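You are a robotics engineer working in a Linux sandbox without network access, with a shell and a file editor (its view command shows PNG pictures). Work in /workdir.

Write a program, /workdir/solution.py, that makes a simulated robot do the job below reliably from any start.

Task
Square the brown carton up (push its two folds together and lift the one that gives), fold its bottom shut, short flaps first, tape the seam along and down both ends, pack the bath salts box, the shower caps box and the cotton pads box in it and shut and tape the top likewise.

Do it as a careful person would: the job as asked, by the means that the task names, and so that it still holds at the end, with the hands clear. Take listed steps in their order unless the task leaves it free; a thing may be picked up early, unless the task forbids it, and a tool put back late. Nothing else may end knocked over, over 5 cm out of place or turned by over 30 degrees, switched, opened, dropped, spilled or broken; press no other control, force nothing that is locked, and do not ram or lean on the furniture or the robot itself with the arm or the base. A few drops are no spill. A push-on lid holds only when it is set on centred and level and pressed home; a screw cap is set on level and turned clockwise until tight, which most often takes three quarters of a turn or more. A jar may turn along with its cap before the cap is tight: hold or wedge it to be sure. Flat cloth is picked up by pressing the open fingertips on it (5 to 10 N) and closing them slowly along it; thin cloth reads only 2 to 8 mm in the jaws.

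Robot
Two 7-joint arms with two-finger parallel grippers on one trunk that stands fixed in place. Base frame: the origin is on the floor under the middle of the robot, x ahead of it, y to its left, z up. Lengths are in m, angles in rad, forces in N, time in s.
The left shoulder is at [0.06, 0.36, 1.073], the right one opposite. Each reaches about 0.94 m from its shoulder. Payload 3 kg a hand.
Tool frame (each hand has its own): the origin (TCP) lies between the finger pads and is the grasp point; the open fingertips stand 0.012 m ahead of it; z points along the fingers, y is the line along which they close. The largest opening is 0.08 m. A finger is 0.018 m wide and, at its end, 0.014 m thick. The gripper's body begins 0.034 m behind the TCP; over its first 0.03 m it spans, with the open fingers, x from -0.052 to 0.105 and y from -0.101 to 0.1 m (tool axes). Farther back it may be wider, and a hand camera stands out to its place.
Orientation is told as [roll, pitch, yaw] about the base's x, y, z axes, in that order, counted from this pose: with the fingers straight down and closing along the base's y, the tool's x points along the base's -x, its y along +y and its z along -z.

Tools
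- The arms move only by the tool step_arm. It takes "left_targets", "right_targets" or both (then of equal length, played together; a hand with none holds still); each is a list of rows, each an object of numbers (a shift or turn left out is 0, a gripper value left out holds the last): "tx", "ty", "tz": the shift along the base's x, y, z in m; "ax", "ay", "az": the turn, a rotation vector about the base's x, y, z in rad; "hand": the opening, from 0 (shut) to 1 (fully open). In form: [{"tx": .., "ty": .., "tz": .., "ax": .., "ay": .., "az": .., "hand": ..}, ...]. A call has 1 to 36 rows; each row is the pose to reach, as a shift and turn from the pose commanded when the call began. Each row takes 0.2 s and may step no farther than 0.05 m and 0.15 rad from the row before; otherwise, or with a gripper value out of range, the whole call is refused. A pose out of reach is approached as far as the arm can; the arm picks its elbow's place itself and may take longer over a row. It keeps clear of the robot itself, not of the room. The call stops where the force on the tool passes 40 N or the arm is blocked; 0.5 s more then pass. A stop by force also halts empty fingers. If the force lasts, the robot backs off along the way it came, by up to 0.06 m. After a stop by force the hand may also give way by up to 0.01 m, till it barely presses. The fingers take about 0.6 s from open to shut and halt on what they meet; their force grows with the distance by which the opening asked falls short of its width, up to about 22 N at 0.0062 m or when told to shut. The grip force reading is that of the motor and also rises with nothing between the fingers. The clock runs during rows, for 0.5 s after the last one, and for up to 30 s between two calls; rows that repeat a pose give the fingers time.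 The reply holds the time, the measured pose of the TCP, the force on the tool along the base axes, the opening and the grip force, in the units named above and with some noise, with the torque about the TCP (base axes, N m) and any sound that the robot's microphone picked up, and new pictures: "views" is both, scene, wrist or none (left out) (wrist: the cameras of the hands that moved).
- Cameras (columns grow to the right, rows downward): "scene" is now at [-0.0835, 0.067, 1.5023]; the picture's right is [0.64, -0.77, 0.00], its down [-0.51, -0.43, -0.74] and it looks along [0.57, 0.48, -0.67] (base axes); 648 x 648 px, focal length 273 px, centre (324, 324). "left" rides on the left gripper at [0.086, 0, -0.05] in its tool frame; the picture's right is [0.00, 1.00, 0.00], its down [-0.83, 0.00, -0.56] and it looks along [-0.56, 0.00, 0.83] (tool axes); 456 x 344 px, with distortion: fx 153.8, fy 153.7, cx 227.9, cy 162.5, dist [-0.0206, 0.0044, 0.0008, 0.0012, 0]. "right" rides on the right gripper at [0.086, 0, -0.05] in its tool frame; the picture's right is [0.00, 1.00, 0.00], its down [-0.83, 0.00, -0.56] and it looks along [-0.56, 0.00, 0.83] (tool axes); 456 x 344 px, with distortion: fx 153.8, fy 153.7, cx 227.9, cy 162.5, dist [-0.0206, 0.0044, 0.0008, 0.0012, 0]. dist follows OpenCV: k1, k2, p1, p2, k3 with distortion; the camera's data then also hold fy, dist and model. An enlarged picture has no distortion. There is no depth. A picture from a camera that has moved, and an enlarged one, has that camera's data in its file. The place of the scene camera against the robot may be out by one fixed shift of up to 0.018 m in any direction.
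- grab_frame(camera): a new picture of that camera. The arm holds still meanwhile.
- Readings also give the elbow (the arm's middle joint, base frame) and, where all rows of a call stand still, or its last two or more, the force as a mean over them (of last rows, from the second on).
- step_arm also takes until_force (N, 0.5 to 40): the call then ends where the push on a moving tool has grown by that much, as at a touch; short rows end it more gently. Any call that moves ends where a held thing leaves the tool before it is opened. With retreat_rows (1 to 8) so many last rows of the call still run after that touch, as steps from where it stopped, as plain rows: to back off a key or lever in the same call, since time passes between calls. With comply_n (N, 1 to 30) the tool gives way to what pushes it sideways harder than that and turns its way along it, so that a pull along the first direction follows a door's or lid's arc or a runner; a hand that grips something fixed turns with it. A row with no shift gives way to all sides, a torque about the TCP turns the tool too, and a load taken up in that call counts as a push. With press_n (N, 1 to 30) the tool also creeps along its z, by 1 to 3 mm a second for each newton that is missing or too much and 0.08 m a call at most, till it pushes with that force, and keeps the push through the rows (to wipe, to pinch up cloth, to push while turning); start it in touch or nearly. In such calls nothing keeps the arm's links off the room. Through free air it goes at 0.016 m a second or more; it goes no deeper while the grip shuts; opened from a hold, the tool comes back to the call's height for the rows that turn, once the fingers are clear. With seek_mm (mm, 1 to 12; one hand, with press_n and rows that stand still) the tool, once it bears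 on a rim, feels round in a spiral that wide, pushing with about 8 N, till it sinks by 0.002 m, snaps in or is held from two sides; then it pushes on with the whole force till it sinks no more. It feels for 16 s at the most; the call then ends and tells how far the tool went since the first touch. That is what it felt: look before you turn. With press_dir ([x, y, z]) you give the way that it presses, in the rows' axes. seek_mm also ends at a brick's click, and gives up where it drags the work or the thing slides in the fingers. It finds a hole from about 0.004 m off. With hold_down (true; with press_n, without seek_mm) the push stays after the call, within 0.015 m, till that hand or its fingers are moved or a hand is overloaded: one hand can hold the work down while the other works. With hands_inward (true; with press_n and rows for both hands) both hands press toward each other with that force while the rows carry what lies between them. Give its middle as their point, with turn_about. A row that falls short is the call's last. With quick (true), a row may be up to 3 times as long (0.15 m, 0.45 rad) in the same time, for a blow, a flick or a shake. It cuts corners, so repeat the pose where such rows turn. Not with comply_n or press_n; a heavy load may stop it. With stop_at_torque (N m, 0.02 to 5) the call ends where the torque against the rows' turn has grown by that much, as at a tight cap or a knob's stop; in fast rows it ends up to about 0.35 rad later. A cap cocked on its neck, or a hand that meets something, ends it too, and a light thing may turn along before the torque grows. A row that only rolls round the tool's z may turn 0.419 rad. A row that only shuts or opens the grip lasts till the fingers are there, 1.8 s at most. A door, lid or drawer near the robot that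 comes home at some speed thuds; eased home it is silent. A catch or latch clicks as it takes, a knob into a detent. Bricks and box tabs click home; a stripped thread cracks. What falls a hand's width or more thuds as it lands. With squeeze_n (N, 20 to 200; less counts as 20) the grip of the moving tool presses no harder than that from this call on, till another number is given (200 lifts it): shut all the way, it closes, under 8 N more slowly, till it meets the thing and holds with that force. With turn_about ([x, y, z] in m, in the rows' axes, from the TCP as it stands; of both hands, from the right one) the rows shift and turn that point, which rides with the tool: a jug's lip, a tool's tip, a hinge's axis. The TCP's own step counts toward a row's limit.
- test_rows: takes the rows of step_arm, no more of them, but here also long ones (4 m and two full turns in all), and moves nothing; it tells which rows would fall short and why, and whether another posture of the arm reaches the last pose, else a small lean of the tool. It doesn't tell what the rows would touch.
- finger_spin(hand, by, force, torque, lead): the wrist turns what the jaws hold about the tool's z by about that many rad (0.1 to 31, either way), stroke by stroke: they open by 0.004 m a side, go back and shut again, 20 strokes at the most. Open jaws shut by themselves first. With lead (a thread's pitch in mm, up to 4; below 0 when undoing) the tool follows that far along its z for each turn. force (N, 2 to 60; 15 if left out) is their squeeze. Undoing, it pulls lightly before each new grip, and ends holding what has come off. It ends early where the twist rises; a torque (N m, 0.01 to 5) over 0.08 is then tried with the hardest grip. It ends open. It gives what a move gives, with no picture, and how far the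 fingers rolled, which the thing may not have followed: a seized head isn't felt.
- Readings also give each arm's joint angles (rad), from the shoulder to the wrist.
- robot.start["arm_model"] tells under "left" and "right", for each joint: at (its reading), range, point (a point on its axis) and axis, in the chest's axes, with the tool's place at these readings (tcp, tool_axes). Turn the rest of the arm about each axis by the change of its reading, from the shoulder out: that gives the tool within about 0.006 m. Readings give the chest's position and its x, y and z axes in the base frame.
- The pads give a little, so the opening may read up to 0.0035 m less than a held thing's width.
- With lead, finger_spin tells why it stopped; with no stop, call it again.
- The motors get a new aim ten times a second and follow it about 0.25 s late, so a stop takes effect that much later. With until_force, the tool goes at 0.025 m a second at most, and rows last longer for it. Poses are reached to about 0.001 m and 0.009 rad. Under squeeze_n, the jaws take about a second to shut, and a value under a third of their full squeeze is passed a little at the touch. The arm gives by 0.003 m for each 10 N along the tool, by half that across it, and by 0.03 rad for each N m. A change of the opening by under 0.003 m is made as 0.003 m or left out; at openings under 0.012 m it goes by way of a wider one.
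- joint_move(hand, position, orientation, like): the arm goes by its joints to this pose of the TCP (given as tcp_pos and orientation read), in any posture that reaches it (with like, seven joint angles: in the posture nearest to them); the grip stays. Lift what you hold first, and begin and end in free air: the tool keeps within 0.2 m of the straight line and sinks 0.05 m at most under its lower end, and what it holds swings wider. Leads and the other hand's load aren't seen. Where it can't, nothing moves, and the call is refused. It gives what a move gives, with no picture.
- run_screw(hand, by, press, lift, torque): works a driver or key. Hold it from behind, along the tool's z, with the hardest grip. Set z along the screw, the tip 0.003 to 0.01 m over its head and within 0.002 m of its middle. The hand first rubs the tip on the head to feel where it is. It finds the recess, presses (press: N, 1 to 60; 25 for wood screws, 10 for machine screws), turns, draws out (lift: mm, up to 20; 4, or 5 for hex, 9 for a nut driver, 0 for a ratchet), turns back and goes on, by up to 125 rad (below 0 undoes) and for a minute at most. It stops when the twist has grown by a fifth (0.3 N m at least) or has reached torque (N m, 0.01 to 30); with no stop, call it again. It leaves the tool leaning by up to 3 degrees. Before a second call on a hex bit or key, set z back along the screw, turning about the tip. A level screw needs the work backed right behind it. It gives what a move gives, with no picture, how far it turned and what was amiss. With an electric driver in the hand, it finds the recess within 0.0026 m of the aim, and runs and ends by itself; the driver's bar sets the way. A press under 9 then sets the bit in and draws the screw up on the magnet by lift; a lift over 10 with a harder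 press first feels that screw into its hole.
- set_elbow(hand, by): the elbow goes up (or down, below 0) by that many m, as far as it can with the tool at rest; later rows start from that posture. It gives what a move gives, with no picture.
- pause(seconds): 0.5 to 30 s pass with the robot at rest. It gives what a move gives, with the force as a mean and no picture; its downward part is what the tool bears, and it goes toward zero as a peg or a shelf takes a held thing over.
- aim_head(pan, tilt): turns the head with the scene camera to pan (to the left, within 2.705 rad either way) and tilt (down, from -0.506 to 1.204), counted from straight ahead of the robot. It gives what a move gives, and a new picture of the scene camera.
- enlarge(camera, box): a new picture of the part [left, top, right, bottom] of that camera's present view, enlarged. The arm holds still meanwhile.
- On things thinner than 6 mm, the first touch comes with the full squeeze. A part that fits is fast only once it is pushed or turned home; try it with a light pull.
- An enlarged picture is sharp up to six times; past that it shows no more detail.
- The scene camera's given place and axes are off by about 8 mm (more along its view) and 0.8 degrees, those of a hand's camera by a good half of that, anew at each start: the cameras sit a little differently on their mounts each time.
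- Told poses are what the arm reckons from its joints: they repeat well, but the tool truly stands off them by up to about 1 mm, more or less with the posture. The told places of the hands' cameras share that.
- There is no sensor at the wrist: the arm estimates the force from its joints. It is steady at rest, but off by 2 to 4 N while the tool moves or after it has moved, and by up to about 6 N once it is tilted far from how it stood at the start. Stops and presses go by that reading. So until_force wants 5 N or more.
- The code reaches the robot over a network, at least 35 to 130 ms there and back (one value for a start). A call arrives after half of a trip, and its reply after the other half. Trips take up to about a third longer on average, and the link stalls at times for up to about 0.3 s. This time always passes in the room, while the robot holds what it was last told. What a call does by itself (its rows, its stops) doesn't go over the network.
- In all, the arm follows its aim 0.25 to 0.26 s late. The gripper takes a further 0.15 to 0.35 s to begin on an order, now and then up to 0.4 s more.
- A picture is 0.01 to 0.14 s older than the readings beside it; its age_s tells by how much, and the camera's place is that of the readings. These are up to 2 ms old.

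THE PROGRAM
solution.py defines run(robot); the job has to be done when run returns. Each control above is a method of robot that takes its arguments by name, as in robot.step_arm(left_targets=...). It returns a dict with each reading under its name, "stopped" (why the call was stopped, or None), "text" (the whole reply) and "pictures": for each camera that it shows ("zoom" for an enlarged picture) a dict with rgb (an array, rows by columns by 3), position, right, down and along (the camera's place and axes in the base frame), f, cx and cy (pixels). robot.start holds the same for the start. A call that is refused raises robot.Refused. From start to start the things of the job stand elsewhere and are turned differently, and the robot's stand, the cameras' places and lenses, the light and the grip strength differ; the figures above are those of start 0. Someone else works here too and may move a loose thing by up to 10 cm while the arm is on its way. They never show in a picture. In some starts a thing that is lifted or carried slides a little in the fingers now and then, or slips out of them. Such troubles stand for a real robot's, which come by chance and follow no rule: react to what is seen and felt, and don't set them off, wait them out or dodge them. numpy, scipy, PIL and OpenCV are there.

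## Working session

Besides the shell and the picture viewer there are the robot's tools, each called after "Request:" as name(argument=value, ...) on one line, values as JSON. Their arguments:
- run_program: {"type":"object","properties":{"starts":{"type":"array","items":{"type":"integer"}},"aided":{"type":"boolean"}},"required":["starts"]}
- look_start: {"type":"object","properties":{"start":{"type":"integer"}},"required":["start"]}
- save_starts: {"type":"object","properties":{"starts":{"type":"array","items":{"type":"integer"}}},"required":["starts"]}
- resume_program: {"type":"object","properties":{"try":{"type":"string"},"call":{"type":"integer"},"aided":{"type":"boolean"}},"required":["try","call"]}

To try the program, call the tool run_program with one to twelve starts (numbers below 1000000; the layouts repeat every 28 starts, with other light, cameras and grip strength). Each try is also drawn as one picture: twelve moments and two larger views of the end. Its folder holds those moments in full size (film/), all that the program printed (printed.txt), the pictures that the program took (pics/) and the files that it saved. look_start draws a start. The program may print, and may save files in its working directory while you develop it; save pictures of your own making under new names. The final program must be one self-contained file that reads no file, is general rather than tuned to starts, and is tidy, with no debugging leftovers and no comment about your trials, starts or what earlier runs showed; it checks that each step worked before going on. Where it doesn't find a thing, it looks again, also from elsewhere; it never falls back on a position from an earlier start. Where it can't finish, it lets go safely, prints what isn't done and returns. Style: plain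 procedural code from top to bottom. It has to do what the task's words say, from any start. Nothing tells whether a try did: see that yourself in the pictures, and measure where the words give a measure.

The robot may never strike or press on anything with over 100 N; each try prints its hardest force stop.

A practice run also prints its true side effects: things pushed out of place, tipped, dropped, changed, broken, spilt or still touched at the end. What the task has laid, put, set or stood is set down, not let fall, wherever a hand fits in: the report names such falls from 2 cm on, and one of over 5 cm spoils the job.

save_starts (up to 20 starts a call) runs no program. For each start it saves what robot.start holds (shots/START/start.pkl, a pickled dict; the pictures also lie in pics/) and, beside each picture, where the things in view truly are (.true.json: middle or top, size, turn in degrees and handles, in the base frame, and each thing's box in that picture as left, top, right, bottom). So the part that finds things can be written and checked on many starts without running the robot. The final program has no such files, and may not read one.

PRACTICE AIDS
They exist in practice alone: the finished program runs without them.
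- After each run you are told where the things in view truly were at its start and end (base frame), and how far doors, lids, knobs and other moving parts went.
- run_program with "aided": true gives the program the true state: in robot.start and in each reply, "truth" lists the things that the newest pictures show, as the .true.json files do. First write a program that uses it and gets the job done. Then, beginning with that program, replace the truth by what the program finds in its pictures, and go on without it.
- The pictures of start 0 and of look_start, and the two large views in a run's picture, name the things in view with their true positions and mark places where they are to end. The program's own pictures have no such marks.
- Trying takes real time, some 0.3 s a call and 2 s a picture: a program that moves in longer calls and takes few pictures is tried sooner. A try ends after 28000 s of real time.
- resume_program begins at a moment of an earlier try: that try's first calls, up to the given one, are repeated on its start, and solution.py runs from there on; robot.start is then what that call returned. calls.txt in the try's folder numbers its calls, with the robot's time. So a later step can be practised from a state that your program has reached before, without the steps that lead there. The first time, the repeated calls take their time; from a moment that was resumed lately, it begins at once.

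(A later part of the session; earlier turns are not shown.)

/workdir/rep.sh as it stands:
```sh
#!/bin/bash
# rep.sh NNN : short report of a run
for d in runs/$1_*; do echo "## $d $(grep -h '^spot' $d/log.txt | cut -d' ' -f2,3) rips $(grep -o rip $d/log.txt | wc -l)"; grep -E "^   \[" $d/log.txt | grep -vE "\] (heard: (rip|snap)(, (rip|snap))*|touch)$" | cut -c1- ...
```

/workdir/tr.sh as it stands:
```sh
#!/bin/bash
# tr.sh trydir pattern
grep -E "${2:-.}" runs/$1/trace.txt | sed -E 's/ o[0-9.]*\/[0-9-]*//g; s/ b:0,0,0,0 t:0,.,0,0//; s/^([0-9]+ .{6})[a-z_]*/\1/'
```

Request:
run_program(starts=[56,58,67,68,69,70,71,72,73,74,75,78], aided=true)

```text
start 56: the program ran to its end; ended at 836 s after 378 calls; force stops 0; side effects: none; picture: runs/076_start56/film.png
truly, at the start (base frame, m): bath salts box middle [0.478, 0.563, 0.756], turned 1.0 degrees; brown carton inside top [0.598, 0.371, 0.805], turned -51.0 degrees; shower caps box middle [0.319, 0.675, 0.747], turned -53.0 degrees; cotton pads box middle [0.555, 0.757, 0.758], turned 44.0 degrees; brown carton left bottom flap middle [0.546, 0.374, 0.74], turned to 0.0 degrees (shut 90.0, open 0.0); brown carton back bottom flap middle [0.654, 0.236, 0.742], turned to 0.0 degrees (shut 90.0, open 0.0); brown carton front bottom flap middle [0.566, 0.344, 0.733], turned to 0.0 degrees (shut 90.0, open 0.0); brown carton left wall middle [0.608, 0.425, 0.74], turned to 2.0 degrees (shut 90.0, open 0.0); brown carton back wall middle [0.719, 0.289, 0.742], turned to 178.0 degrees (shut 90.0, open 0.0); brown carton left top flap middle [0.67, 0.475, 0.74], turned to 0.0 degrees (shut 90.0, open 0.0); brown carton front top flap middle [0.695, 0.451, 0.733], turned to 0.0 degrees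 (shut 90.0, open 0.0)
truly, at the end (base frame, m): brown carton middle [0.614, 0.119, 0.781], turned 173.0 degrees; bath salts box middle [0.671, 0.184, 0.764], turned -7.0 degrees; shower caps box middle [0.671, 0.192, 0.805], turned -7.0 degrees; cotton pads box middle [0.57, 0.198, 0.766], turned 171.0 degrees; brown carton right top flap middle [0.549, 0.201, 0.826], turned to 90.0 degrees (shut 90.0, open 0.0)
truly, parts that move: brown carton left bottom flap turns from 90 (shut) to 0 (open) degrees: 0 at the start, 0 to 158.6 on the way, 89.7 at the end; brown carton back bottom flap turns from 90 (shut) to 0 (open) degrees: 0 at the start, 0 to 90.5 on the way, 90 at the end; brown carton front bottom flap turns from 90 (shut) to 0 (open) degrees: 0 at the start, -0.2 to 90.5 on the way, 90 at the end; brown carton left wall turns from 90 (shut) to 0 (open) degrees: 2 at the start, 2 to 133.3 on the way, 87.3 at the end; brown carton back wall turns from 90 (shut) to 0 (open) degrees: 178 at the start, 46.7 to 178 on the way, 92.7 at the end; brown carton left top flap turns from 90 (shut) to 0 (open) degrees: 0 at the start, 0 to 93.2 on the way, 90 at the end; brown carton front top flap turns from 90 (shut) to 0 (open) degrees: 0 at the start, -87.9 to 90.3 on the way, 90.3 at the end; brown carton back top flap turns from 90 (shut) to 0 (open) degrees: 0 at the start, -88.7 to 90.3 on the way, 90.3 at the end

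start 58: the program ran to its end; ended at 120 s after 89 calls; force stops 3, the hardest at 40 N; side effects: bath salts is still touched; picture: runs/076_start58/film.png
truly, at the start (base frame, m): brown carton middle [0.578, -0.24, 0.745], turned -95.0 degrees; bath salts box middle [0.841, -0.175, 0.768], turned -87.0 degrees; brown carton inside top [0.536, -0.236, 0.817], turned -95.0 degrees; shower caps box middle [0.742, -0.001, 0.759], turned 63.0 degrees; cotton pads box middle [0.752, -0.13, 0.77], turned 44.0 degrees; brown carton back bottom flap middle [0.482, -0.372, 0.754], turned to 0.0 degrees (shut 90.0, open 0.0); brown carton back wall middle [0.565, -0.379, 0.754], turned to 178.0 degrees (shut 90.0, open 0.0); brown carton back top flap middle [0.649, -0.387, 0.754], turned to 0.0 degrees (shut 90.0, open 0.0); brown carton front bottom flap middle [0.494, -0.233, 0.745], turned to 0.0 degrees (shut 90.0, open 0.0); brown carton left bottom flap middle [0.501, -0.198, 0.752], turned to 0.0 degrees (shut 90.0, open 0.0); brown carton left wall middle [0.581, -0.205, 0.752], turned to 2.0 degrees (shut 90.0, open 0.0); brown carton front top flap middle [0.661, -0.247, 0.745], turned to 0.0 degrees (shut 90.0, open 0.0); brown carton left top flap middle [0.66, -0.212, 0.752], turned to 0.0 degrees (shut 90.0, open 0.0)
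truly, at the end (base frame, m): brown carton middle [0.574, -0.241, 0.745], turned -94.0 degrees; bath salts box middle [0.841, -0.176, 0.768], turned -88.0 degrees; brown carton inside top [0.532, -0.239, 0.817], turned -94.0 degrees; shower caps box middle [0.614, 0.29, 0.759], turned 172.0 degrees; cotton pads box middle [0.726, 0.274, 0.77], turned -8.0 degrees; brown carton left top flap middle [0.656, -0.211, 0.752], turned to 0.0 degrees (shut 90.0, open 0.0); brown carton front top flap middle [0.658, -0.246, 0.745], turned to 0.0 degrees (shut 90.0, open 0.0); leaflet middle [1.024, -0.385, 0.876], turned -94.0 degrees; brown carton left wall middle [0.576, -0.206, 0.752], turned to 2.0 degrees (shut 90.0, open 0.0); brown carton back top flap middle [0.649, -0.386, 0.754], turned to 0.0 degrees (shut 90.0, open 0.0); brown carton back wall middle [0.565, -0.381, 0.754], turned to 178.0 degrees (shut 90.0, open 0.0); brown carton left bottom flap middle [0.496, -0.201, 0.752], turned to 0.0 degrees (shut 90.0, open 0.0); brown carton front bottom flap middle [0.49, -0.236, 0.745], turned to 0.0 degrees (shut 90.0, open 0.0); brown carton back bottom flap middle [0.482, -0.376, 0.754], turned to 0.0 degrees (shut 90.0, open 0.0); brown carton right bottom flap middle [0.484, -0.411, 0.748], turned to -0.0 degrees (shut 90.0, open 0.0)
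truly, parts that move: brown carton back bottom flap turns from 90 (shut) to 0 (open) degrees: 0 at the start, 0 to 0 on the way, 0 at the end; brown carton back wall turns from 90 (shut) to 0 (open) degrees: 178 at the start, 178 to 178 on the way, 178 at the end; brown carton back top flap turns from 90 (shut) to 0 (open) degrees: 0 at the start, 0 to 0 on the way, 0 at the end; brown carton front bottom flap turns from 90 (shut) to 0 (open) degrees: 0 at the start, 0 to 0 on the way, 0 at the end; brown carton left bottom flap turns from 90 (shut) to 0 (open) degrees: 0 at the start, 0 to 0 on the way, 0 at the end; brown carton left wall turns from 90 (shut) to 0 (open) degrees: 2 at the start, 2 to 2 on the way, 2 at the end; brown carton front top flap turns from 90 (shut) to 0 (open) degrees: 0 at the start, 0 to 0 on the way, 0 at the end; brown carton left top flap turns from 90 (shut) to 0 (open) degrees: 0 at the start, 0 to 0 on the way, 0 at the end

start 67: the program ran to its end; ended at 528 s after 295 calls; force stops 0; side effects: none; picture: runs/076_start67/film.png
truly, at the start (base frame, m): bath salts box middle [0.608, -0.138, 0.772], turned 16.0 degrees; brown carton inside top [0.656, -0.31, 0.821], turned -135.0 degrees; shower caps box middle [0.623, -0.012, 0.763], turned 57.0 degrees; cotton pads box middle [0.763, -0.087, 0.774], turned -67.0 degrees; brown carton right bottom flap middle [0.506, -0.407, 0.751], turned to -0.0 degrees (shut 90.0, open 0.0); brown carton back bottom flap middle [0.528, -0.38, 0.758], turned to 0.0 degrees (shut 90.0, open 0.0); brown carton back wall middle [0.587, -0.439, 0.758], turned to 178.0 degrees (shut 90.0, open 0.0); brown carton back top flap middle [0.647, -0.498, 0.758],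 turned to 0.0 degrees (shut 90.0, open 0.0); brown carton front bottom flap middle [0.626, -0.28, 0.749], turned to 0.0 degrees (shut 90.0, open 0.0); red tape gun middle [0.588, -0.716, 0.776], turned 13.0 degrees; brown carton left bottom flap middle [0.654, -0.258, 0.755], turned to 0.0 degrees (shut 90.0, open 0.0); brown carton left wall middle [0.71, -0.315, 0.755], turned to 2.0 degrees (shut 90.0, open 0.0); brown carton left top flap middle [0.767, -0.371, 0.755], turned to 0.0 degrees (shut 90.0, open 0.0)
truly, at the end (base frame, m): brown carton middle [0.624, -0.018, 0.866], turned -179.0 degrees; bath salts box middle [0.68, 0.22, 0.772], turned -8.0 degrees; brown carton inside top [0.625, -0.09, 0.908], turned -179.0 degrees; shower caps box middle [0.57, 0.24, 0.763], turned -8.0 degrees; cotton pads box middle [0.791, 0.195, 0.774], turned -8.0 degrees; red tape gun middle [0.625, -0.462, 0.776], turned -105.0 degrees; brown carton back wall middle [0.627, -0.162, 0.866], turned to 89.7 degrees (shut 90.0, open 0.0); brown carton back bottom flap middle [0.626, -0.126, 0.914], turned to 90.5 degrees (shut 90.0, open 0.0); brown carton right bottom flap middle [0.554, -0.091, 0.909], turned to 92.1 degrees (shut 90.0, open 0.0); brown carton right wall middle [0.518, -0.092, 0.866], turned to 90.3 degrees (shut 90.0, open 0.0)
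truly, parts that move: brown carton right bottom flap turns from 90 (shut) to 0 (open) degrees: -0 at the start, -0 to 152.5 on the way, 92.1 at the end; brown carton back bottom flap turns from 90 (shut) to 0 (open) degrees: 0 at the start, 0 to 90.5 on the way, 90.5 at the end; brown carton back wall turns from 90 (shut) to 0 (open) degrees: 178 at the start, 46.7 to 178 on the way, 89.7 at the end; brown carton back top flap turns from 90 (shut) to 0 (open) degrees: 0 at the start, 0 to 1.2 on the way, 0.9 at the end; brown carton front bottom flap turns from 90 (shut) to 0 (open) degrees: 0 at the start, -0.3 to 90.5 on the way, 90.5 at the end; brown carton left bottom flap turns from 90 (shut) to 0 (open) degrees: 0 at the start, 0 to 155.1 on the way, 93.6 at the end; brown carton left wall turns from 90 (shut) to 0 (open) degrees: 2 at the start, 2 to 133.3 on the way, 90.3 at the end; brown carton left top flap turns from 90 (shut) to 0 (open) degrees: 0 at the start, 0 to 0 on the way, -0 at the end

start 68: the program ran to its end; ended at 878 s after 424 calls; force stops 0; side effects: none; picture: runs/076_start68/film.png
truly, at the start (base frame, m): brown carton middle [0.625, -0.21, 0.749], turned -95.0 degrees; bath salts box middle [0.671, 0.048, 0.772], turned 170.0 degrees; brown carton inside top [0.583, -0.206, 0.82], turned -95.0 degrees; shower caps box middle [0.756, -0.065, 0.763], turned 151.0 degrees; cotton pads box middle [0.77, 0.115, 0.774], turned -156.0 degrees; brown carton back wall middle [0.614, -0.349, 0.758], turned to 178.0 degrees (shut 90.0, open 0.0); brown carton back bottom flap middle [0.53, -0.342, 0.758], turned to 0.0 degrees (shut 90.0, open 0.0); brown carton back top flap middle [0.697, -0.356, 0.758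], turned to 0.0 degrees (shut 90.0, open 0.0); brown carton front bottom flap middle [0.541, -0.203, 0.749], turned to 0.0 degrees (shut 90.0, open 0.0); red tape gun middle [0.596, -0.544, 0.776], turned 19.0 degrees; brown carton left wall middle [0.628, -0.175, 0.755], turned to 2.0 degrees (shut 90.0, open 0.0); brown carton left bottom flap middle [0.548, -0.168, 0.755], turned to 0.0 degrees (shut 90.0, open 0.0); brown carton front top flap middle [0.709, -0.217, 0.749], turned to 0.0 degrees (shut 90.0, open 0.0); brown carton left top flap middle [0.708, -0.181, 0.755], turned to 0.0 degrees (shut 90.0, open 0.0)
truly, at the end (base frame, m): brown carton middle [0.635, -0.071, 0.797], turned -180.0 degrees; bath salts box middle [0.684, -0.001, 0.779], turned -178.0 degrees; shower caps box middle [0.685, -0.01, 0.82], turned -180.0 degrees; cotton pads box middle [0.587, -0.003, 0.781], turned 0.0 degrees; red tape gun middle [0.592, -0.538, 0.776], turned 18.0 degrees; brown carton back top flap middle [0.628, 0.037, 0.845], turned to 90.3 degrees (shut 90.0, open 0.0); brown carton front top flap middle [0.635, -0.036, 0.845], turned to 90.3 degrees (shut 90.0, open 0.0); brown carton back wall middle [0.628, 0.072, 0.797], turned to 92.8 degrees (shut 90.0, open 0.0)
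truly, parts that move: brown carton back wall turns from 90 (shut) to 0 (open) degrees: 178 at the start, 46.9 to 178 on the way, 92.8 at the end; brown carton back bottom flap turns from 90 (shut) to 0 (open) degrees: 0 at the start, 0 to 90.4 on the way, 90 at the end; brown carton back top flap turns from 90 (shut) to 0 (open) degrees: 0 at the start, -88.8 to 90.3 on the way, 90.3 at the end; brown carton front bottom flap turns from 90 (shut) to 0 (open) degrees: 0 at the start, -0.4 to 90.3 on the way, 90 at the end; brown carton left wall turns from 90 (shut) to 0 (open) degrees: 2 at the start, 2 to 133.1 on the way, 87.2 at the end; brown carton left bottom flap turns from 90 (shut) to 0 (open) degrees: 0 at the start, 0 to 159.3 on the way, 89.7 at the end; brown carton front top flap turns from 90 (shut) to 0 (open) degrees: 0 at the start, -87.9 to 90.3 on the way, 90.3 at the end; brown carton left top flap turns from 90 (shut) to 0 (open) degrees: 0 at the start, 0 to 93.3 on the way, 90 at the end

start 69: the program ran to its end; ended at 713 s after 345 calls; force stops 0; side effects: none; picture: runs/076_start69/film.png
truly, at the start (base frame, m): brown carton middle [0.657, -0.141, 0.742], turned -77.0 degrees; bath salts box middle [0.578, 0.057, 0.765], turned -108.0 degrees; brown carton inside top [0.616, -0.151, 0.814], turned -77.0 degrees; shower caps box middle [0.668, 0.213, 0.756], turned -118.0 degrees; cotton pads box middle [0.684, 0.069, 0.767], turned 17.0 degrees; brown carton back bottom flap middle [0.608, -0.297, 0.751], turned to 0.0 degrees (shut 90.0, open 0.0); brown carton back wall middle [0.69, -0.277, 0.751], turned to 178.0 degrees (shut 90.0, open 0.0); brown carton front bottom flap middle [0.576, -0.161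, 0.742], turned to 0.0 degrees (shut 90.0, open 0.0); brown carton back top flap middle [0.771, -0.258, 0.751], turned to 0.0 degrees (shut 90.0, open 0.0); brown carton left bottom flap middle [0.571, -0.126, 0.749], turned to 0.0 degrees (shut 90.0, open 0.0); brown carton left wall middle [0.649, -0.107, 0.749], turned to 2.0 degrees (shut 90.0, open 0.0); red tape gun middle [0.762, -0.513, 0.769], turned 34.0 degrees; brown carton front top flap middle [0.739, -0.122, 0.742], turned to 0.0 degrees (shut 90.0, open 0.0); brown carton left top flap middle [0.727, -0.088, 0.749], turned to 0.0 degrees (shut 90.0, open 0.0)
truly, at the end (base frame, m): brown carton middle [0.635, -0.07, 0.79], turned 180.0 degrees; shower caps box middle [0.682, 0.005, 0.814], turned -1.0 degrees; cotton pads box middle [0.589, 0.001, 0.775], turned 179.0 degrees; red tape gun middle [0.76, -0.508, 0.769], turned 33.0 degrees; brown carton back top flap middle [0.629, 0.038, 0.838], turned to 90.3 degrees (shut 90.0, open 0.0); brown carton front top flap middle [0.635, -0.035, 0.838], turned to 90.3 degrees (shut 90.0, open 0.0); brown carton back wall middle [0.629, 0.073, 0.79], turned to 92.8 degrees (shut 90.0, open 0.0)
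truly, parts that move: brown carton back bottom flap turns from 90 (shut) to 0 (open) degrees: 0 at the start, 0 to 90.5 on the way, 90 at the end; brown carton back wall turns from 90 (shut) to 0 (open) degrees: 178 at the start, 47 to 178 on the way, 92.8 at the end; brown carton front bottom flap turns from 90 (shut) to 0 (open) degrees: 0 at the start, 0 to 90.4 on the way, 90 at the end; brown carton back top flap turns from 90 (shut) to 0 (open) degrees: 0 at the start, -88.5 to 90.3 on the way, 90.3 at the end; brown carton left bottom flap turns from 90 (shut) to 0 (open) degrees: 0 at the start, 0 to 152.9 on the way, 89.7 at the end; brown carton left wall turns from 90 (shut) to 0 (open) degrees: 2 at the start, 2 to 133 on the way, 87.2 at the end; brown carton front top flap turns from 90 (shut) to 0 (open) degrees: 0 at the start, -88.2 to 90.3 on the way, 90.3 at the end; brown carton left top flap turns from 90 (shut) to 0 (open) degrees: 0 at the start, 0 to 93.2 on the way, 90 at the end

start 70: the program ran to its end; ended at 729 s after 355 calls; force stops 0; side effects: none; picture: runs/076_start70/film.png
truly, at the start (base frame, m): bath salts box middle [0.495, 0.181, 0.755], turned -110.0 degrees; brown carton inside top [0.617, -0.01, 0.804], turned -91.0 degrees; shower caps box middle [0.786, 0.264, 0.746], turned 165.0 degrees; cotton pads box middle [0.651, 0.192, 0.757], turned 157.0 degrees; brown carton back bottom flap middle [0.574, -0.15, 0.741], turned to 0.0 degrees (shut 90.0, open 0.0); brown carton back wall middle [0.658, -0.151, 0.741], turned to 178.0 degrees (shut 90.0, open 0.0); brown carton front bottom flap middle [0.575, -0.01, 0.732], turned to 0.0 degrees (shut 90.0, open 0.0); brown carton left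 bottom flap middle [0.579, 0.025, 0.738], turned to 0.0 degrees (shut 90.0, open 0.0); brown carton back top flap middle [0.741, -0.152, 0.741], turned to 0.0 degrees (shut 90.0, open 0.0); brown carton left wall middle [0.659, 0.024, 0.738], turned to 2.0 degrees (shut 90.0, open 0.0); brown carton front top flap middle [0.743, -0.012, 0.732], turned to 0.0 degrees (shut 90.0, open 0.0); brown carton left top flap middle [0.739, 0.024, 0.738], turned to 0.0 degrees (shut 90.0, open 0.0); red tape gun middle [0.761, -0.449, 0.759], turned 25.0 degrees
truly, at the end (base frame, m): brown carton middle [0.634, -0.071, 0.78], turned -180.0 degrees; bath salts box middle [0.685, -0.002, 0.762], turned 0.0 degrees; shower caps box middle [0.683, 0.012, 0.803], turned 180.0 degrees; cotton pads box middle [0.584, -0.002, 0.764], turned 2.0 degrees; red tape gun middle [0.762, -0.446, 0.759], turned 25.0 degrees; brown carton back top flap middle [0.628, 0.037, 0.828], turned to 90.3 degrees (shut 90.0, open 0.0); brown carton front top flap middle [0.634, -0.035, 0.828], turned to 90.3 degrees (shut 90.0, open 0.0); brown carton back wall middle [0.628, 0.073, 0.78], turned to 92.7 degrees (shut 90.0, open 0.0)
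truly, parts that move: brown carton back bottom flap turns from 90 (shut) to 0 (open) degrees: 0 at the start, 0 to 90.5 on the way, 90 at the end; brown carton back wall turns from 90 (shut) to 0 (open) degrees: 178 at the start, 47 to 178 on the way, 92.7 at the end; brown carton front bottom flap turns from 90 (shut) to 0 (open) degrees: 0 at the start, 0 to 90.4 on the way, 90 at the end; brown carton left bottom flap turns from 90 (shut) to 0 (open) degrees: 0 at the start, 0 to 152.4 on the way, 89.7 at the end; brown carton back top flap turns from 90 (shut) to 0 (open) degrees: 0 at the start, -87.5 to 90.3 on the way, 90.3 at the end; brown carton left wall turns from 90 (shut) to 0 (open) degrees: 2 at the start, 2 to 133 on the way, 87.3 at the end; brown carton front top flap turns from 90 (shut) to 0 (open) degrees: 0 at the start, -66.3 to 90.3 on the way, 90.3 at the end; brown carton left top flap turns from 90 (shut) to 0 (open) degrees: 0 at the start, 0 to 93.2 on the way, 90 at the end

start 71: the program ran to its end; ended at 844 s after 396 calls; force stops 1, the hardest at 40 N; side effects: none; picture: runs/076_start71/film.png
truly, at the start (base frame, m): brown carton middle [0.718, -0.211, 0.732], turned -100.0 degrees; bath salts box middle [0.757, 0.215, 0.755], turned -137.0 degrees; brown carton inside top [0.676, -0.204, 0.804], turned -100.0 degrees; shower caps box middle [0.691, 0.049, 0.746], turned 39.0 degrees; cotton pads box middle [0.867, -0.006, 0.757], turned -70.0 degrees; brown carton back bottom flap middle [0.612, -0.335, 0.741], turned to 0.0 degrees (shut 90.0, open 0.0); brown carton front bottom flap middle [0.635, -0.197, 0.732], turned to 0.0 degrees (shut 90.0, open 0.0); brown carton back wall middle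 [0.694, -0.349, 0.741], turned to 178.0 degrees (shut 90.0, open 0.0); brown carton left bottom flap middle [0.645, -0.163, 0.739], turned to 0.0 degrees (shut 90.0, open 0.0); brown carton left wall middle [0.723, -0.177, 0.739], turned to 2.0 degrees (shut 90.0, open 0.0); brown carton back top flap middle [0.777, -0.363, 0.741], turned to 0.0 degrees (shut 90.0, open 0.0)
truly, at the end (base frame, m): brown carton middle [0.703, 0.062, 0.78], turned -10.0 degrees; shower caps box middle [0.741, -0.021, 0.804], turned -11.0 degrees; cotton pads box middle [0.645, -0.004, 0.765], turned 170.0 degrees; brown carton front top flap middle [0.697, 0.027, 0.828], turned to 90.3 degrees (shut 90.0, open 0.0)
truly, parts that move: brown carton back bottom flap turns from 90 (shut) to 0 (open) degrees: 0 at the start, 0 to 90.5 on the way, 90 at the end; brown carton front bottom flap turns from 90 (shut) to 0 (open) degrees: 0 at the start, -0.2 to 90.4 on the way, 90 at the end; brown carton back wall turns from 90 (shut) to 0 (open) degrees: 178 at the start, 47.1 to 178 on the way, 92.5 at the end; brown carton left bottom flap turns from 90 (shut) to 0 (open) degrees: 0 at the start, 0 to 153.8 on the way, 89.7 at the end; brown carton left wall turns from 90 (shut) to 0 (open) degrees: 2 at the start, 2 to 132.9 on the way, 87.5 at the end; brown carton back top flap turns from 90 (shut) to 0 (open) degrees: 0 at the start, -88.8 to 90.3 on the way, 90.3 at the end; brown carton front top flap turns from 90 (shut) to 0 (open) degrees: 0 at the start, -65.8 to 90.3 on the way, 90.3 at the end; brown carton left top flap turns from 90 (shut) to 0 (open) degrees: 0 at the start, 0 to 116.3 on the way, 90 at the end

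start 72: the program ran to its end; ended at 795 s after 405 calls; force stops 0; side effects: none; picture: runs/076_start72/film.png
truly, at the start (base frame, m): brown carton middle [0.693, -0.146, 0.739], turned -97.0 degrees; bath salts box middle [0.627, 0.09, 0.762], turned 158.0 degrees; brown carton inside top [0.652, -0.141, 0.811], turned -97.0 degrees; shower caps box middle [0.636, 0.223, 0.753], turned 13.0 degrees; cotton pads box middle [0.779, 0.185, 0.764], turned -93.0 degrees; brown carton back bottom flap middle [0.594, -0.276, 0.748], turned to 0.0 degrees (shut 90.0, open 0.0); brown carton front bottom flap middle [0.61, -0.137, 0.739], turned to 0.0 degrees (shut 90.0, open 0.0); brown carton left bottom flap middle [0.618, -0.102, 0.745], turned to 0.0 degrees (shut 90.0, open 0.0); brown carton back wall middle [0.677, -0.285, 0.748], turned to 178.0 degrees (shut 90.0, open 0.0); brown carton left wall middle [0.698, -0.112, 0.745], turned to 2.0 degrees (shut 90.0, open 0.0); brown carton back top flap middle [0.76, -0.295, 0.748], turned to 0.0 degrees (shut 90.0, open 0.0); brown carton front top flap middle [0.777, -0.156, 0.739], turned to 0.0 degrees (shut 90.0, open 0.0); brown carton left top flap middle [0.777, -0.121, 0.745], turned to 0.0 degrees (shut 90.0, open 0.0)
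truly, at the end (base frame, m): brown carton middle [0.638, -0.072, 0.787], turned -180.0 degrees; bath salts box middle [0.687, -0.003, 0.769], turned -179.0 degrees; shower caps box middle [0.686, -0.013, 0.81], turned 0.0 degrees; cotton pads box middle [0.592, -0.005, 0.771], turned -178.0 degrees; red tape gun middle [0.723, -0.469, 0.766], turned 9.0 degrees; brown carton back top flap middle [0.631, 0.036, 0.835], turned to 90.3 degrees (shut 90.0, open 0.0); brown carton front top flap middle [0.638, -0.037, 0.835], turned to 90.3 degrees (shut 90.0, open 0.0)
truly, parts that move: brown carton back bottom flap turns from 90 (shut) to 0 (open) degrees: 0 at the start, 0 to 90.4 on the way, 90 at the end; brown carton front bottom flap turns from 90 (shut) to 0 (open) degrees: 0 at the start, -0.1 to 90.5 on the way, 90 at the end; brown carton left bottom flap turns from 90 (shut) to 0 (open) degrees: 0 at the start, 0 to 156.3 on the way, 89.7 at the end; brown carton back wall turns from 90 (shut) to 0 (open) degrees: 178 at the start, 46.6 to 178 on the way, 92.8 at the end; brown carton left wall turns from 90 (shut) to 0 (open) degrees: 2 at the start, 2 to 133.4 on the way, 87.2 at the end; brown carton back top flap turns from 90 (shut) to 0 (open) degrees: 0 at the start, -89.1 to 90.3 on the way, 90.3 at the end; brown carton front top flap turns from 90 (shut) to 0 (open) degrees: 0 at the start, -69.3 to 90.3 on the way, 90.3 at the end; brown carton left top flap turns from 90 (shut) to 0 (open) degrees: 0 at the start, 0 to 93.3 on the way, 90 at the end

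start 73: the program ran to its end; ended at 784 s after 367 calls; force stops 0; side effects: none; picture: runs/076_start73/film.png
truly, at the start (base frame, m): brown carton middle [0.604, -0.347, 0.732], turned -74.0 degrees; bath salts box middle [0.72, 0.155, 0.755], turned 47.0 degrees; brown carton inside top [0.564, -0.358, 0.804], turned -74.0 degrees; shower caps box middle [0.867, -0.086, 0.746], turned -9.0 degrees; cotton pads box middle [0.64, -0.108, 0.757], turned 27.0 degrees; brown carton front bottom flap middle [0.524, -0.37, 0.732], turned to 0.0 degrees (shut 90.0, open 0.0); brown carton left bottom flap middle [0.518, -0.335, 0.738], turned to 0.0 degrees (shut 90.0, open 0.0); brown carton back bottom flap middle [0.562, -0.504, 0.741], turned to 0.0 degrees (shut 90.0, open 0.0); brown carton left wall middle [0.594, -0.313, 0.738], turned to 2.0 degrees (shut 90.0, open 0.0); brown carton back wall middle [0.643, -0.481, 0.741], turned to 178.0 degrees (shut 90.0, open 0.0); brown carton left top flap middle [0.671, -0.291, 0.738], turned to 0.0 degrees (shut 90.0, open 0.0); brown carton front top flap middle [0.685, -0.324, 0.732], turned to 0.0 degrees (shut 90.0, open 0.0); brown carton back top flap middle [0.723, -0.458, 0.741], turned to 0.0 degrees (shut 90.0, open 0.0)
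truly, at the end (base frame, m): brown carton middle [0.623, 0.006, 0.78], turned 1.0 degrees; bath salts box middle [0.678, -0.067, 0.762], turned 1.0 degrees; shower caps box middle [0.676, -0.057, 0.803], turned -2.0 degrees; cotton pads box middle [0.579, -0.071, 0.764], turned -178.0 degrees; brown carton front top flap middle [0.623, -0.029, 0.828], turned to 90.3 degrees (shut 90.0, open 0.0); brown carton back top flap middle [0.629, -0.102, 0.828], turned to 90.3 degrees (shut 90.0, open 0.0)
truly, parts that move: brown carton front bottom flap turns from 90 (shut) to 0 (open) degrees: 0 at the start, -0.3 to 90.4 on the way, 90 at the end; brown carton left bottom flap turns from 90 (shut) to 0 (open) degrees: 0 at the start, 0 to 151 on the way, 89.7 at the end; brown carton back bottom flap turns from 90 (shut) to 0 (open) degrees: 0 at the start, 0 to 90.5 on the way, 90 at the end; brown carton left wall turns from 90 (shut) to 0 (open) degrees: 2 at the start, 2 to 132.6 on the way, 88.3 at the end; brown carton back wall turns from 90 (shut) to 0 (open) degrees: 178 at the start, 47.4 to 178 on the way, 91.7 at the end; brown carton left top flap turns from 90 (shut) to 0 (open) degrees: 0 at the start, 0 to 116.4 on the way, 90 at the end; brown carton front top flap turns from 90 (shut) to 0 (open) degrees: 0 at the start, -88.4 to 90.3 on the way, 90.3 at the end; brown carton back top flap turns from 90 (shut) to 0 (open) degrees: 0 at the start, -88.3 to 90.3 on the way, 90.3 at the end

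start 74: the program ran to its end; ended at 783 s after 390 calls; force stops 0; side effects: none; picture: runs/076_start74/film.png
truly, at the start (base frame, m): brown carton middle [0.667, -0.239, 0.75], turned -123.0 degrees; bath salts box middle [0.544, 0.004, 0.773], turned 43.0 degrees; brown carton inside top [0.632, -0.216, 0.822], turned -123.0 degrees; shower caps box middle [0.74, 0.032, 0.764], turned 3.0 degrees; cotton pads box middle [0.731, -0.048, 0.775], turned -14.0 degrees; brown carton back bottom flap middle [0.52, -0.311, 0.759], turned to 0.0 degrees (shut 90.0, open 0.0); brown carton back wall middle [0.591, -0.356, 0.759], turned to 178.0 degrees (shut 90.0, open 0.0); brown carton front bottom flap middle [0.597, -0.193, 0.75], turned to 0.0 degrees (shut 90.0, open 0.0); brown carton left bottom flap middle [0.619, -0.166, 0.756], turned to 0.0 degrees (shut 90.0, open 0.0); brown carton back top flap middle [0.661, -0.402, 0.759], turned to 0.0 degrees (shut 90.0, open 0.0); brown carton left wall middle [0.686, -0.209, 0.756], turned to 2.0 degrees (shut 90.0, open 0.0); brown carton front top flap middle [0.737, -0.285, 0.75], turned to 0.0 degrees (shut 90.0, open 0.0); brown carton left top flap middle [0.753, -0.253, 0.756], turned to 0.0 degrees (shut 90.0, open 0.0)
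truly, at the end (base frame, m): brown carton middle [0.634, -0.069, 0.798], turned -180.0 degrees; shower caps box middle [0.682, 0.005, 0.821], turned 0.0 degrees; cotton pads box middle [0.59, -0.001, 0.782], turned -174.0 degrees; red tape gun middle [0.616, -0.613, 0.777], turned 16.0 degrees; brown carton back top flap middle [0.627, 0.039, 0.846], turned to 90.3 degrees (shut 90.0, open 0.0); brown carton back wall middle [0.627, 0.074, 0.798], turned to 92.7 degrees (shut 90.0, open 0.0); brown carton front top flap middle [0.634, -0.034, 0.846], turned to 90.3 degrees (shut 90.0, open 0.0)
truly, parts that move: brown carton back bottom flap turns from 90 (shut) to 0 (open) degrees: 0 at the start, 0 to 90.4 on the way, 90 at the end; brown carton back wall turns from 90 (shut) to 0 (open) degrees: 178 at the start, 47.1 to 178 on the way, 92.7 at the end; brown carton front bottom flap turns from 90 (shut) to 0 (open) degrees: 0 at the start, -0.5 to 90.4 on the way, 90 at the end; brown carton left bottom flap turns from 90 (shut) to 0 (open) degrees: 0 at the start, 0 to 153.2 on the way, 89.7 at the end; brown carton back top flap turns from 90 (shut) to 0 (open) degrees: 0 at the start, -89.3 to 90.3 on the way, 90.3 at the end; brown carton left wall turns from 90 (shut) to 0 (open) degrees: 2 at the start, 2 to 132.9 on the way, 87.3 at the end; brown carton front top flap turns from 90 (shut) to 0 (open) degrees: 0 at the start, -67.7 to 90.3 on the way, 90.3 at the end; brown carton left top flap turns from 90 (shut) to 0 (open) degrees: 0 at the start, 0 to 93.4 on the way, 90 at the end

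start 75: the program ran to its end; ended at 725 s after 355 calls; force stops 0; side effects: cotton pads broken; picture: runs/076_start75/film.png
truly, at the start (base frame, m): bath salts box middle [0.647, 0.186, 0.763], turned 106.0 degrees; brown carton inside top [0.668, -0.011, 0.812], turned -93.0 degrees; shower caps box middle [0.738, 0.254, 0.754], turned 147.0 degrees; cotton pads box middle [0.876, 0.204, 0.765], turned -23.0 degrees; brown carton back bottom flap middle [0.619, -0.148, 0.749], turned to 0.0 degrees (shut 90.0, open 0.0); brown carton back wall middle [0.702, -0.153, 0.749], turned to 178.0 degrees (shut 90.0, open 0.0); brown carton front bottom flap middle [0.627, -0.008, 0.74], turned to 0.0 degrees (shut 90.0, open 0.0); brown carton left bottom flap middle [0.633, 0.026, 0.746], turned to 0.0 degrees (shut 90.0, open 0.0); brown carton left wall middle [0.712, 0.022, 0.746], turned to 2.0 degrees (shut 90.0, open 0.0); brown carton back top flap middle [0.786, -0.158, 0.749], turned to 0.0 degrees (shut 90.0, open 0.0)
truly, at the end (base frame, m): brown carton middle [0.634, -0.071, 0.788], turned -180.0 degrees; shower caps box middle [0.683, -0.002, 0.811], turned -179.0 degrees; cotton pads box middle [0.583, 0.001, 0.772], turned 177.0 degrees; brown carton back top flap middle [0.627, 0.037, 0.836], turned to 90.3 degrees (shut 90.0, open 0.0); brown carton front top flap middle [0.633, -0.035, 0.836], turned to 90.3 degrees (shut 90.0, open 0.0); brown carton back wall middle [0.627, 0.073, 0.788], turned to 92.7 degrees (shut 90.0, open 0.0)
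truly, parts that move: brown carton back bottom flap turns from 90 (shut) to 0 (open) degrees: 0 at the start, 0 to 90.4 on the way, 90 at the end; brown carton back wall turns from 90 (shut) to 0 (open) degrees: 178 at the start, 45.9 to 178 on the way, 92.7 at the end; brown carton front bottom flap turns from 90 (shut) to 0 (open) degrees: 0 at the start, 0 to 90.5 on the way, 90 at the end; brown carton left bottom flap turns from 90 (shut) to 0 (open) degrees: 0 at the start, 0 to 158 on the way, 89.7 at the end; brown carton left wall turns from 90 (shut) to 0 (open) degrees: 2 at the start, 2 to 134.1 on the way, 87.3 at the end; brown carton back top flap turns from 90 (shut) to 0 (open) degrees: 0 at the start, -88.6 to 90.3 on the way, 90.3 at the end; brown carton left top flap turns from 90 (shut) to 0 (open) degrees: 0 at the start, 0 to 93.2 on the way, 90 at the end; brown carton right bottom flap turns from 90 (shut) to 0 (open) degrees: -0 at the start, -0 to 155.3 on the way, 89.7 at the end

start 78: the program ran to its end; ended at 920 s after 453 calls; force stops 1, the hardest at 40 N; side effects: none; picture: runs/076_start78/film.png
truly, at the start (base frame, m): brown carton middle [0.713, -0.351, 0.74], turned -73.0 degrees; bath salts box middle [0.769, -0.097, 0.763], turned 121.0 degrees; brown carton inside top [0.673, -0.363, 0.812], turned -73.0 degrees; shower caps box middle [0.785, 0.062, 0.754], turned 11.0 degrees; cotton pads box middle [0.906, -0.104, 0.765], turned 134.0 degrees; brown carton left bottom flap middle [0.627, -0.341, 0.747], turned to 0.0 degrees (shut 90.0, open 0.0); brown carton front bottom flap middle [0.633, -0.375, 0.74], turned to 0.0 degrees (shut 90.0, open 0.0); brown carton back bottom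 flap middle [0.674, -0.509, 0.749], turned to 0.0 degrees (shut 90.0, open 0.0); brown carton left wall middle [0.703, -0.318, 0.747], turned to 2.0 degrees (shut 90.0, open 0.0); brown carton back wall middle [0.754, -0.485, 0.749], turned to 178.0 degrees (shut 90.0, open 0.0); brown carton left top flap middle [0.78, -0.295, 0.747], turned to 0.0 degrees (shut 90.0, open 0.0)
truly, at the end (base frame, m): brown carton middle [0.645, -0.037, 0.788], turned -1.0 degrees; shower caps box middle [0.695, -0.111, 0.812], turned -2.0 degrees; cotton pads box middle [0.596, -0.111, 0.773], turned -2.0 degrees; brown carton front top flap middle [0.644, -0.073, 0.836], turned to 90.3 degrees (shut 90.0, open 0.0)
truly, parts that move: brown carton left bottom flap turns from 90 (shut) to 0 (open) degrees: 0 at the start, 0 to 154.6 on the way, 89.7 at the end; brown carton front bottom flap turns from 90 (shut) to 0 (open) degrees: 0 at the start, -0.1 to 90.5 on the way, 90 at the end; brown carton back bottom flap turns from 90 (shut) to 0 (open) degrees: 0 at the start, 0 to 90.5 on the way, 90 at the end; brown carton left wall turns from 90 (shut) to 0 (open) degrees: 2 at the start, 2 to 132.9 on the way, 88.7 at the end; brown carton back wall turns from 90 (shut) to 0 (open) degrees: 178 at the start, 47.1 to 178 on the way, 91.3 at the end; brown carton left top flap turns from 90 (shut) to 0 (open) degrees: 0 at the start, 0 to 116.3 on the way, 90 at the end; brown carton front top flap turns from 90 (shut) to 0 (open) degrees: 0 at the start, -89 to 90.3 on the way, 90.3 at the end; brown carton back top flap turns from 90 (shut) to 0 (open) degrees: 0 at the start, -88.4 to 90.3 on the way, 90.3 at the end
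```

```bash
cd /workdir && ./rep.sh 076; echo; ./tr.sh 076_start58 '^(7[5-9]|8[0-9]) ' | cut -c1-200; grep -A40 '== 3' runs/076_start58/log.txt | cut -c1-200 | tail -14
```

```text
## runs/076_start56 (618,189,731) 17 rips 26
== END @378 t836 w93 b:89,89,90,90 t:90,90,90,90
## runs/076_start58 (624,-88,743) -8 rips 0
   [86] stopped in row 8 (right hand): the force on the tool passed its limit at 40 N
   [87] stopped in row 2 (right hand): the force on the tool passed its limit at 40 N
   [88] stopped in row 3 (right hand): the force on the tool passed its limit at 40 N
FAIL @88 Trouble('stopped in row 3 (right hand): the force on the tool passed its limit at 40 N') [('make_room', 796), ('park_box', 771), ('pick_box', 746), ('slide_box', 718), ('drag', 683), ('move_one', 229), ('move', 213), ('move', 213), ('move', 214)] w178
## runs/076_start67 (624,-88,747) -8 rips 12
   [194] heard: thud / stopped in row 16 (right hand): the held thing left the tool
   [219] stopped in row 21 (right hand): the held thing left the tool
   [292] stopped in row 22 (right hand): the held thing left the tool
FAIL @294 Trouble('the tape gun cannot be brought back') [('tape', 1286), ('recover_gun', 1148)] w90 b:93,92,90,90 t:0,0,0,0 
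## runs/076_start68 (630,0,746) 0 rips 24
   [169] stopped in row 6 (right hand): the held thing left the tool
   [313] stopped in row 5 (left hand): the held thing left the tool
== END @424 t877 w93 b:89,89,90,90 t:90,90,90,90
## runs/076_start69 (630,0,740) 0 rips 23
== END @345 t712 w93 b:89,89,90,90 t:90,90,90,90
## runs/076_start70 (630,0,730) 0 rips 26
   [78] stopped in row 6 (left hand): the held thing left the tool
== END @355 t728 w93 b:89,89,90,90 t:90,90,90,90
## runs/076_start71 (685,-12,730) -1 rips 25
   [142] stopped in row 3 (right hand): the force on the tool passed its limit at 40 N
== END @396 t844 w92 b:89,89,90,90 t:90,90,90,90
## runs/076_start72 (630,0,737) 0 rips 26
   [47] stopped in row 5 (left hand): the held thing left the tool
   [59] stopped in row 4 (left hand): the held thing left the tool
   [85] stopped in row 1 (left hand): the held thing left the tool
   [268] stopped in row 1 (left hand): the held thing left the tool
== END @405 t793 w93 b:89,89,90,90 t:90,90,90,90
## runs/076_start73 (627,-66,730) -6 rips 25
== END @367 t782 w92 b:89,89,90,90 t:90,90,90,90
## runs/076_start74 (630,0,748) 0 rips 23
   [62] stopped in row 5 (left hand): the held thing left the tool
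   [74] stopped in row 14 (left hand): the held thing left the tool
   [86] stopped in row 5 (left hand): the held thing left the tool
== END @390 t782 w93 b:89,89,90,90 t:90,90,90,90
## runs/076_start75 (630,0,738) 0 rips 24
   [251] heard: crack
== END @355 t724 w93 b:89,89,90,90 t:90,90,90,90
## runs/076_start78 (640,-113,738) -10 rips 22
   [77] stopped in row 8 (right hand): the force on the tool passed its limit at 40 N
   [299] heard: thud / stopped in row 13 (left hand): the held thing left the tool
== END @453 t920 w91 b:89,89,90,90 t:90,90,90,90

75 park_b:773 L(726,274,808) f(-1,-2,1) R(442,-446,1096) f(-1,1,0) w178
76 park_b:774 L(726,274,791) f(1,0,2) R(442,-446,1096) f(-1,1,0) w178
77 park_b:775 L(726,274,791) f(0,0,2) R(442,-446,1096) f(0,1,0) w178
78 withdr:250 L(548,306,1095) f(2,-1,1) R(442,-445,1096) f(1,1,1) w178
83 slide_:717 L(548,306,1095) f(1,-1,0) R(743,-204,975) f(1,0,2) w178
84 drag:681 L(548,306,1095) f(1,-1,1) R(847,-181,845) f(-1,0,0) w178
85 drag:682 L(548,306,1095) f(0,-1,0) R(847,-180,812) f(0,1,2) w178
86 drag:683 L(548,306,1095) f(1,0,0) R(847,-180,808) f(0,1,1) w178
87 drag:683 L(548,306,1095) f(1,0,0) R(847,-180,808) f(-1,1,0) w178
88 drag:683 L(548,306,1095) f(1,0,1) R(847,-180,808) f(-3,1,4) w178
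52 bath s (842,-176) 93 q0.52 err(1,-1) 0.1 z0.4
54 shower (615,293) 171 q0.65 err(1,3) -0.8 z0.4
55 cotton (754,-131) 44 q0.73 err(2,-1) -0.4 z0.4
65 bath s (844,-176) 92 q0.55 err(3,-1) -1.5 z0.4
66 shower (615,293) 172 q0.65 err(1,3) -0.3 z0.4
68 cotton (679,-78) 44 q0.71 err(1,0) -1.1 z0.4
70 cotton (678,-78) 44 q0.74 err(0,0) -0.7 z0.4
79 bath s (844,-176) 91 q0.55 err(3,-1) -1.7 z0.4
80 shower (616,293) 172 q0.65 err(2,3) -0.2 z0.4
82 cotton (727,278) 172 q0.69 err(1,4) -0.1 z0.4
   [86] stopped in row 8 (right hand): the force on the tool passed its limit at 40 N
   [87] stopped in row 2 (right hand): the force on the tool passed its limit at 40 N
   [88] stopped in row 3 (right hand): the force on the tool passed its limit at 40 N
FAIL @88 Trouble('stopped in row 3 (right hand): the force on the tool passed its limit at 40 N (the readings are from after the stop); the commanded pose is now the measured one') [('make_room', 796)
```

```bash
cd /workdir && cat runs/076_start75/printed.txt | cut -c1-400 | tail -5; ls runs/076_start75 | grep -v -E "fit_|state|slid"; grep -l broken runs/*/printed.txt runs/*/*.txt 2>/dev/null | head; sed -n '/== 3/,/== 4/p' runs/076_start75/log.txt | cut -c1-150;  ./tr.sh 076_start75 'drag|slide_b' | cut -c1-200
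```

```text
calls.txt
film
film.png
log.txt
pics
printed.txt
replies.pkl
solution.py
trace.txt
== 3 move the boxes aside @34 t36
36 bath s (649,187) 106 q0.68 err(2,1) 0.0 z-0.1
38 shower (739,254) 149 q0.69 err(1,0) 1.6 z-0.1
40 cotton (878,205) 157 q0.78 err(2,1) 0.4 z-0.1
42 bath s (649,187) 106 q0.68 err(2,1) 0.1 z-0.1
52 bath s (532,401) 1 q0.71 err(1,1) 1.3 z-0.1
53 shower (739,254) 148 q0.69 err(1,0) 1.1 z-0.1
54 cotton (877,205) 157 q0.78 err(1,1) -0.1 z-0.1
56 shower (739,254) 149 q0.69 err(1,0) 1.9 z-0.1
65 bath s (532,401) 1 q0.71 err(1,1) 1.1 z-0.1
67 shower (520,515) 2 q0.67 err(0,0) 2.0 z-0.1
68 cotton (878,205) 158 q0.78 err(2,1) 0.6 z-0.1
78 bath s (532,401) 1 q0.71 err(1,1) 1.3 z-0.1
79 shower (520,515) 2 q0.67 err(0,0) 1.9 z-0.1
81 cotton (801,220) 158 q0.77 err(1,1) 0.5 z-0.1
83 cotton (801,220) 157 q0.78 err(1,1) 0.5 z-0.1
   [89] touch
92 bath s (532,401) 0 q0.73 err(1,1) 0.3 z-0.1
93 shower (520,515) 2 q0.67 err(0,0) 2.0 z-0.1
95 cotton (580,300) 3 q0.68 err(1,0) 3.0 z-0.1
== 4 bring the tape gun within reach @95 t122
69 slide_:717 L(748,230,970) f(-1,0,0) R(430,-500,1162) f(0,0,0) w178
70 drag:681 L(881,204,845) f(-1,-1,2) R(430,-500,1162) f(0,0,1) w178
71 drag:682 L(881,204,812) f(-1,-1,2) R(430,-500,1162) f(-1,0,1) w178
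72 drag:683 L(882,204,807) f(-1,0,7) R(430,-500,1162) f(-1,0,1) w178
73 drag:684 L(806,218,807) f(2,-1,8) R(430,-500,1162) f(-1,0,1) w178
74 drag:685 L(805,218,843) f(-2,-1,3) R(430,-500,1162) f(-1,0,1) w178
75 slide_:719 L(748,230,970) f(-1,1,3) R(430,-500,1162) f(0,0,1) w178
```

```bash
cd /workdir && grep -E '^(24[3-9]|25[0-8]) ' runs/076_start75/trace.txt | cut -c1-150; grep -B6 -A3 crack runs/076_start75/log.txt | cut -c1-150; grep -l crack runs/*/log.txt; echo; grep -h -E ' drag:' runs/07[0-6]*/trace.txt | awk '{print}' | sed -E 's/ o[0-9.]*\/[0-9-]*//g' | cut -c1-90 | head -0; for d in runs/06[6-9]_* runs/07*; do grep -B1 -A1 -E 'drag:' $d/trace.txt 2>/dev/null| grep -q . && echo $d $(grep -c "passed its limit" $d/log.txt) $(grep -E ' drag:' $d/trace.txt | sed -E 's/ o[0-9.]*\/[0-9-]*//g' | awk '{print $3,$4,$5,$6}' | grep -oE '[LR]\([0-9-]+,[0-9-]+,(7[0-9][0-9]|8[0-1][0-9])\) f\([0-9,-]+\)' | sed -E 's/\([0-9-]+,[0-9-]+,/(/g; s/ f//' | tr -d '()' | tr '\n' ' '); done | cut -c1-200
```

```text
243 put_in:1387 L(629,200,970) f(0,-1,1) o63.6/0 R(500,-380,1089) f(0,0,2) o79.9/0 w93 b:90,91,90,90 t:0,0,-46,-46
244 withdraw:250 L(500,379,1090) f(0,-2,1) o63.6/0 R(500,-380,1089) f(0,0,1) o79.9/0 w93 b:90,91,90,90 t:0,0,-46,-46
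247 pick_box:749 L(569,300,900) f(-1,-1,1) o71.8/0 R(500,-380,1090) f(0,0,1) o79.9/0 w93 b:90,91,90,90 t:0,0,-46,-46
249 pick_box:753 L(570,300,840) f(0,-2,2) o71.8/0 R(500,-380,1090) f(0,0,1) o79.9/0 w93 b:90,91,90,90 t:0,0,-46,-46
250 pick_box:754 L(570,300,790) f(-1,0,2) o71.8/0 R(500,-380,1089) f(1,0,1) o79.9/0 w93 b:90,91,90,90 t:0,0,-46,-46
251 pick_box:760 L(570,300,790) f(-1,0,2) o49.2/19 R(500,-380,1089) f(1,0,1) o79.9/0 w93 b:90,91,90,90 t:0,0,-46,-46
252 pick_box:764 L(570,300,810) f(-2,0,1) o49.2/20 R(500,-380,1089) f(1,1,1) o79.9/0 w93 b:90,91,90,90 t:0,0,-46,-46
253 put_in:1380 L(592,0,970) f(0,0,2) o49.2/20 R(500,-380,1090) f(0,0,1) o79.9/0 w93 b:90,91,90,90 t:0,0,-46,-46
254 put_in:1381 L(592,0,856) f(1,0,2) o49.2/19 R(500,-380,1090) f(0,0,1) o79.9/0 w93 b:90,91,90,90 t:0,0,-46,-46
255 put_in:1382 L(593,-1,813) f(-3,-1,14) o49.2/19 R(500,-380,1090) f(0,0,1) o79.9/0 w93 b:90,91,90,90 t:0,0,-64,-66
256 put_in:1384 L(593,-1,816) f(-3,-1,5) o66.0/0 R(500,-380,1090) f(0,1,1) o79.9/0 w93 b:90,90,90,90 t:0,0,-60,-60
257 put_in:1385 L(592,-1,970) f(0,0,1) o66.0/0 R(500,-380,1089) f(-1,0,2) o79.9/0 w93 b:90,90,90,90 t:0,0,-46,-46
230 shower (520,515) 0 q0.66 err(0,0) 0.4 z-0.1
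232 shower (520,515) 2 q0.66 err(0,0) 1.9 z-0.1
242 spot left shower (688,-4) full 0.62 err(4,-2)
245 CARTON (633,0) 1 q0.86 [ -2.   2.  16. -44. -46.] err(1,0) 0.2 w93 b:90,91,90,90 t:0,0,-46,-46
246 cotton (579,300) 3 q0.67 err(0,0) 2.8 z-0.1
248 cotton (580,300) 3 q0.68 err(1,0) 2.7 z-0.1
   [251] heard: crack
258 spot left cotton (583,-10) full 0.77 err(-1,-9)
261 CARTON (633,-1) 1 q0.86 [ -2.   1.   2. -45. -45.] err(1,0) 0.2 w93 b:90,90,90,90 t:0,0,-46,-46
266 CARTON (634,-9) -3 q0.80 [ -6.   2. -30.  -6.  12.] err(2,-9) -3.8 w93 b:90,90,90,90 t:0,0,-4,-5
runs/076_start75/log.txt

runs/066_start29 0 R8050 R8006 R8005 R8110 R8067 R8077
runs/066_start30 3 R8060 R8016 R8006 R803-1 R7992 R7995 R799-1 R79913
runs/066_start33 0 R8060 R8027 R8026
runs/066_start39 0 R8171 R8127 R8128
runs/066_start40 0 R7880 R7846 R7836
runs/066_start48 0 L8163 L8107 L8107
runs/067_start35 0 L8111 L8123 L8086 L80312 L8006
runs/068_start35 0 L8050 L8006 L8008
runs/069_start33 0 L8157 L80810 L8098
runs/070_start43 0 R812-2 R8073 R8073
runs/070_start45 0 R7880 R7834 R7833
runs/070_start47 0 L8041 L8003 L8005
runs/070_start50 0 R802-2 R7972 R7975 R8090 R8032 R8042
runs/075_start52 0 L7982 L7949 L7944
runs/075_start57 0 R8146 R8144
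runs/075_start58 0 R8151 R8107 R8107 R8130 R8086 R8087
runs/075_start60 0 R8061 R8005 R8006
runs/075_start61 1 R8061 R8011 R80111 R8016
runs/075_start63 0 L8123 L8063 L8069
runs/075_start64 0 L8191 L7872 L7826 L7826 L8191
runs/076_start58 4 R8152 R8106 R8105 R8122 R8081 R8080 R8084
runs/076_start67 0 R8180 R8137 R8135
runs/076_start68 0 R7951 R7905 R7916 R81916
runs/076_start71 1 R8052 R7998 R7994
runs/076_start73 0 R8151 R7821 R7766 R7775 R8140
runs/076_start74 0 R819-1 R8144 R8143
runs/076_start75 0 L8122 L8077 L8078
runs/076_start78 1 R788-1 R7835 R7835 R8051 R8002 R8007 R8007 R810-1 R8063 R8065 L7900 L7857 L7858
```

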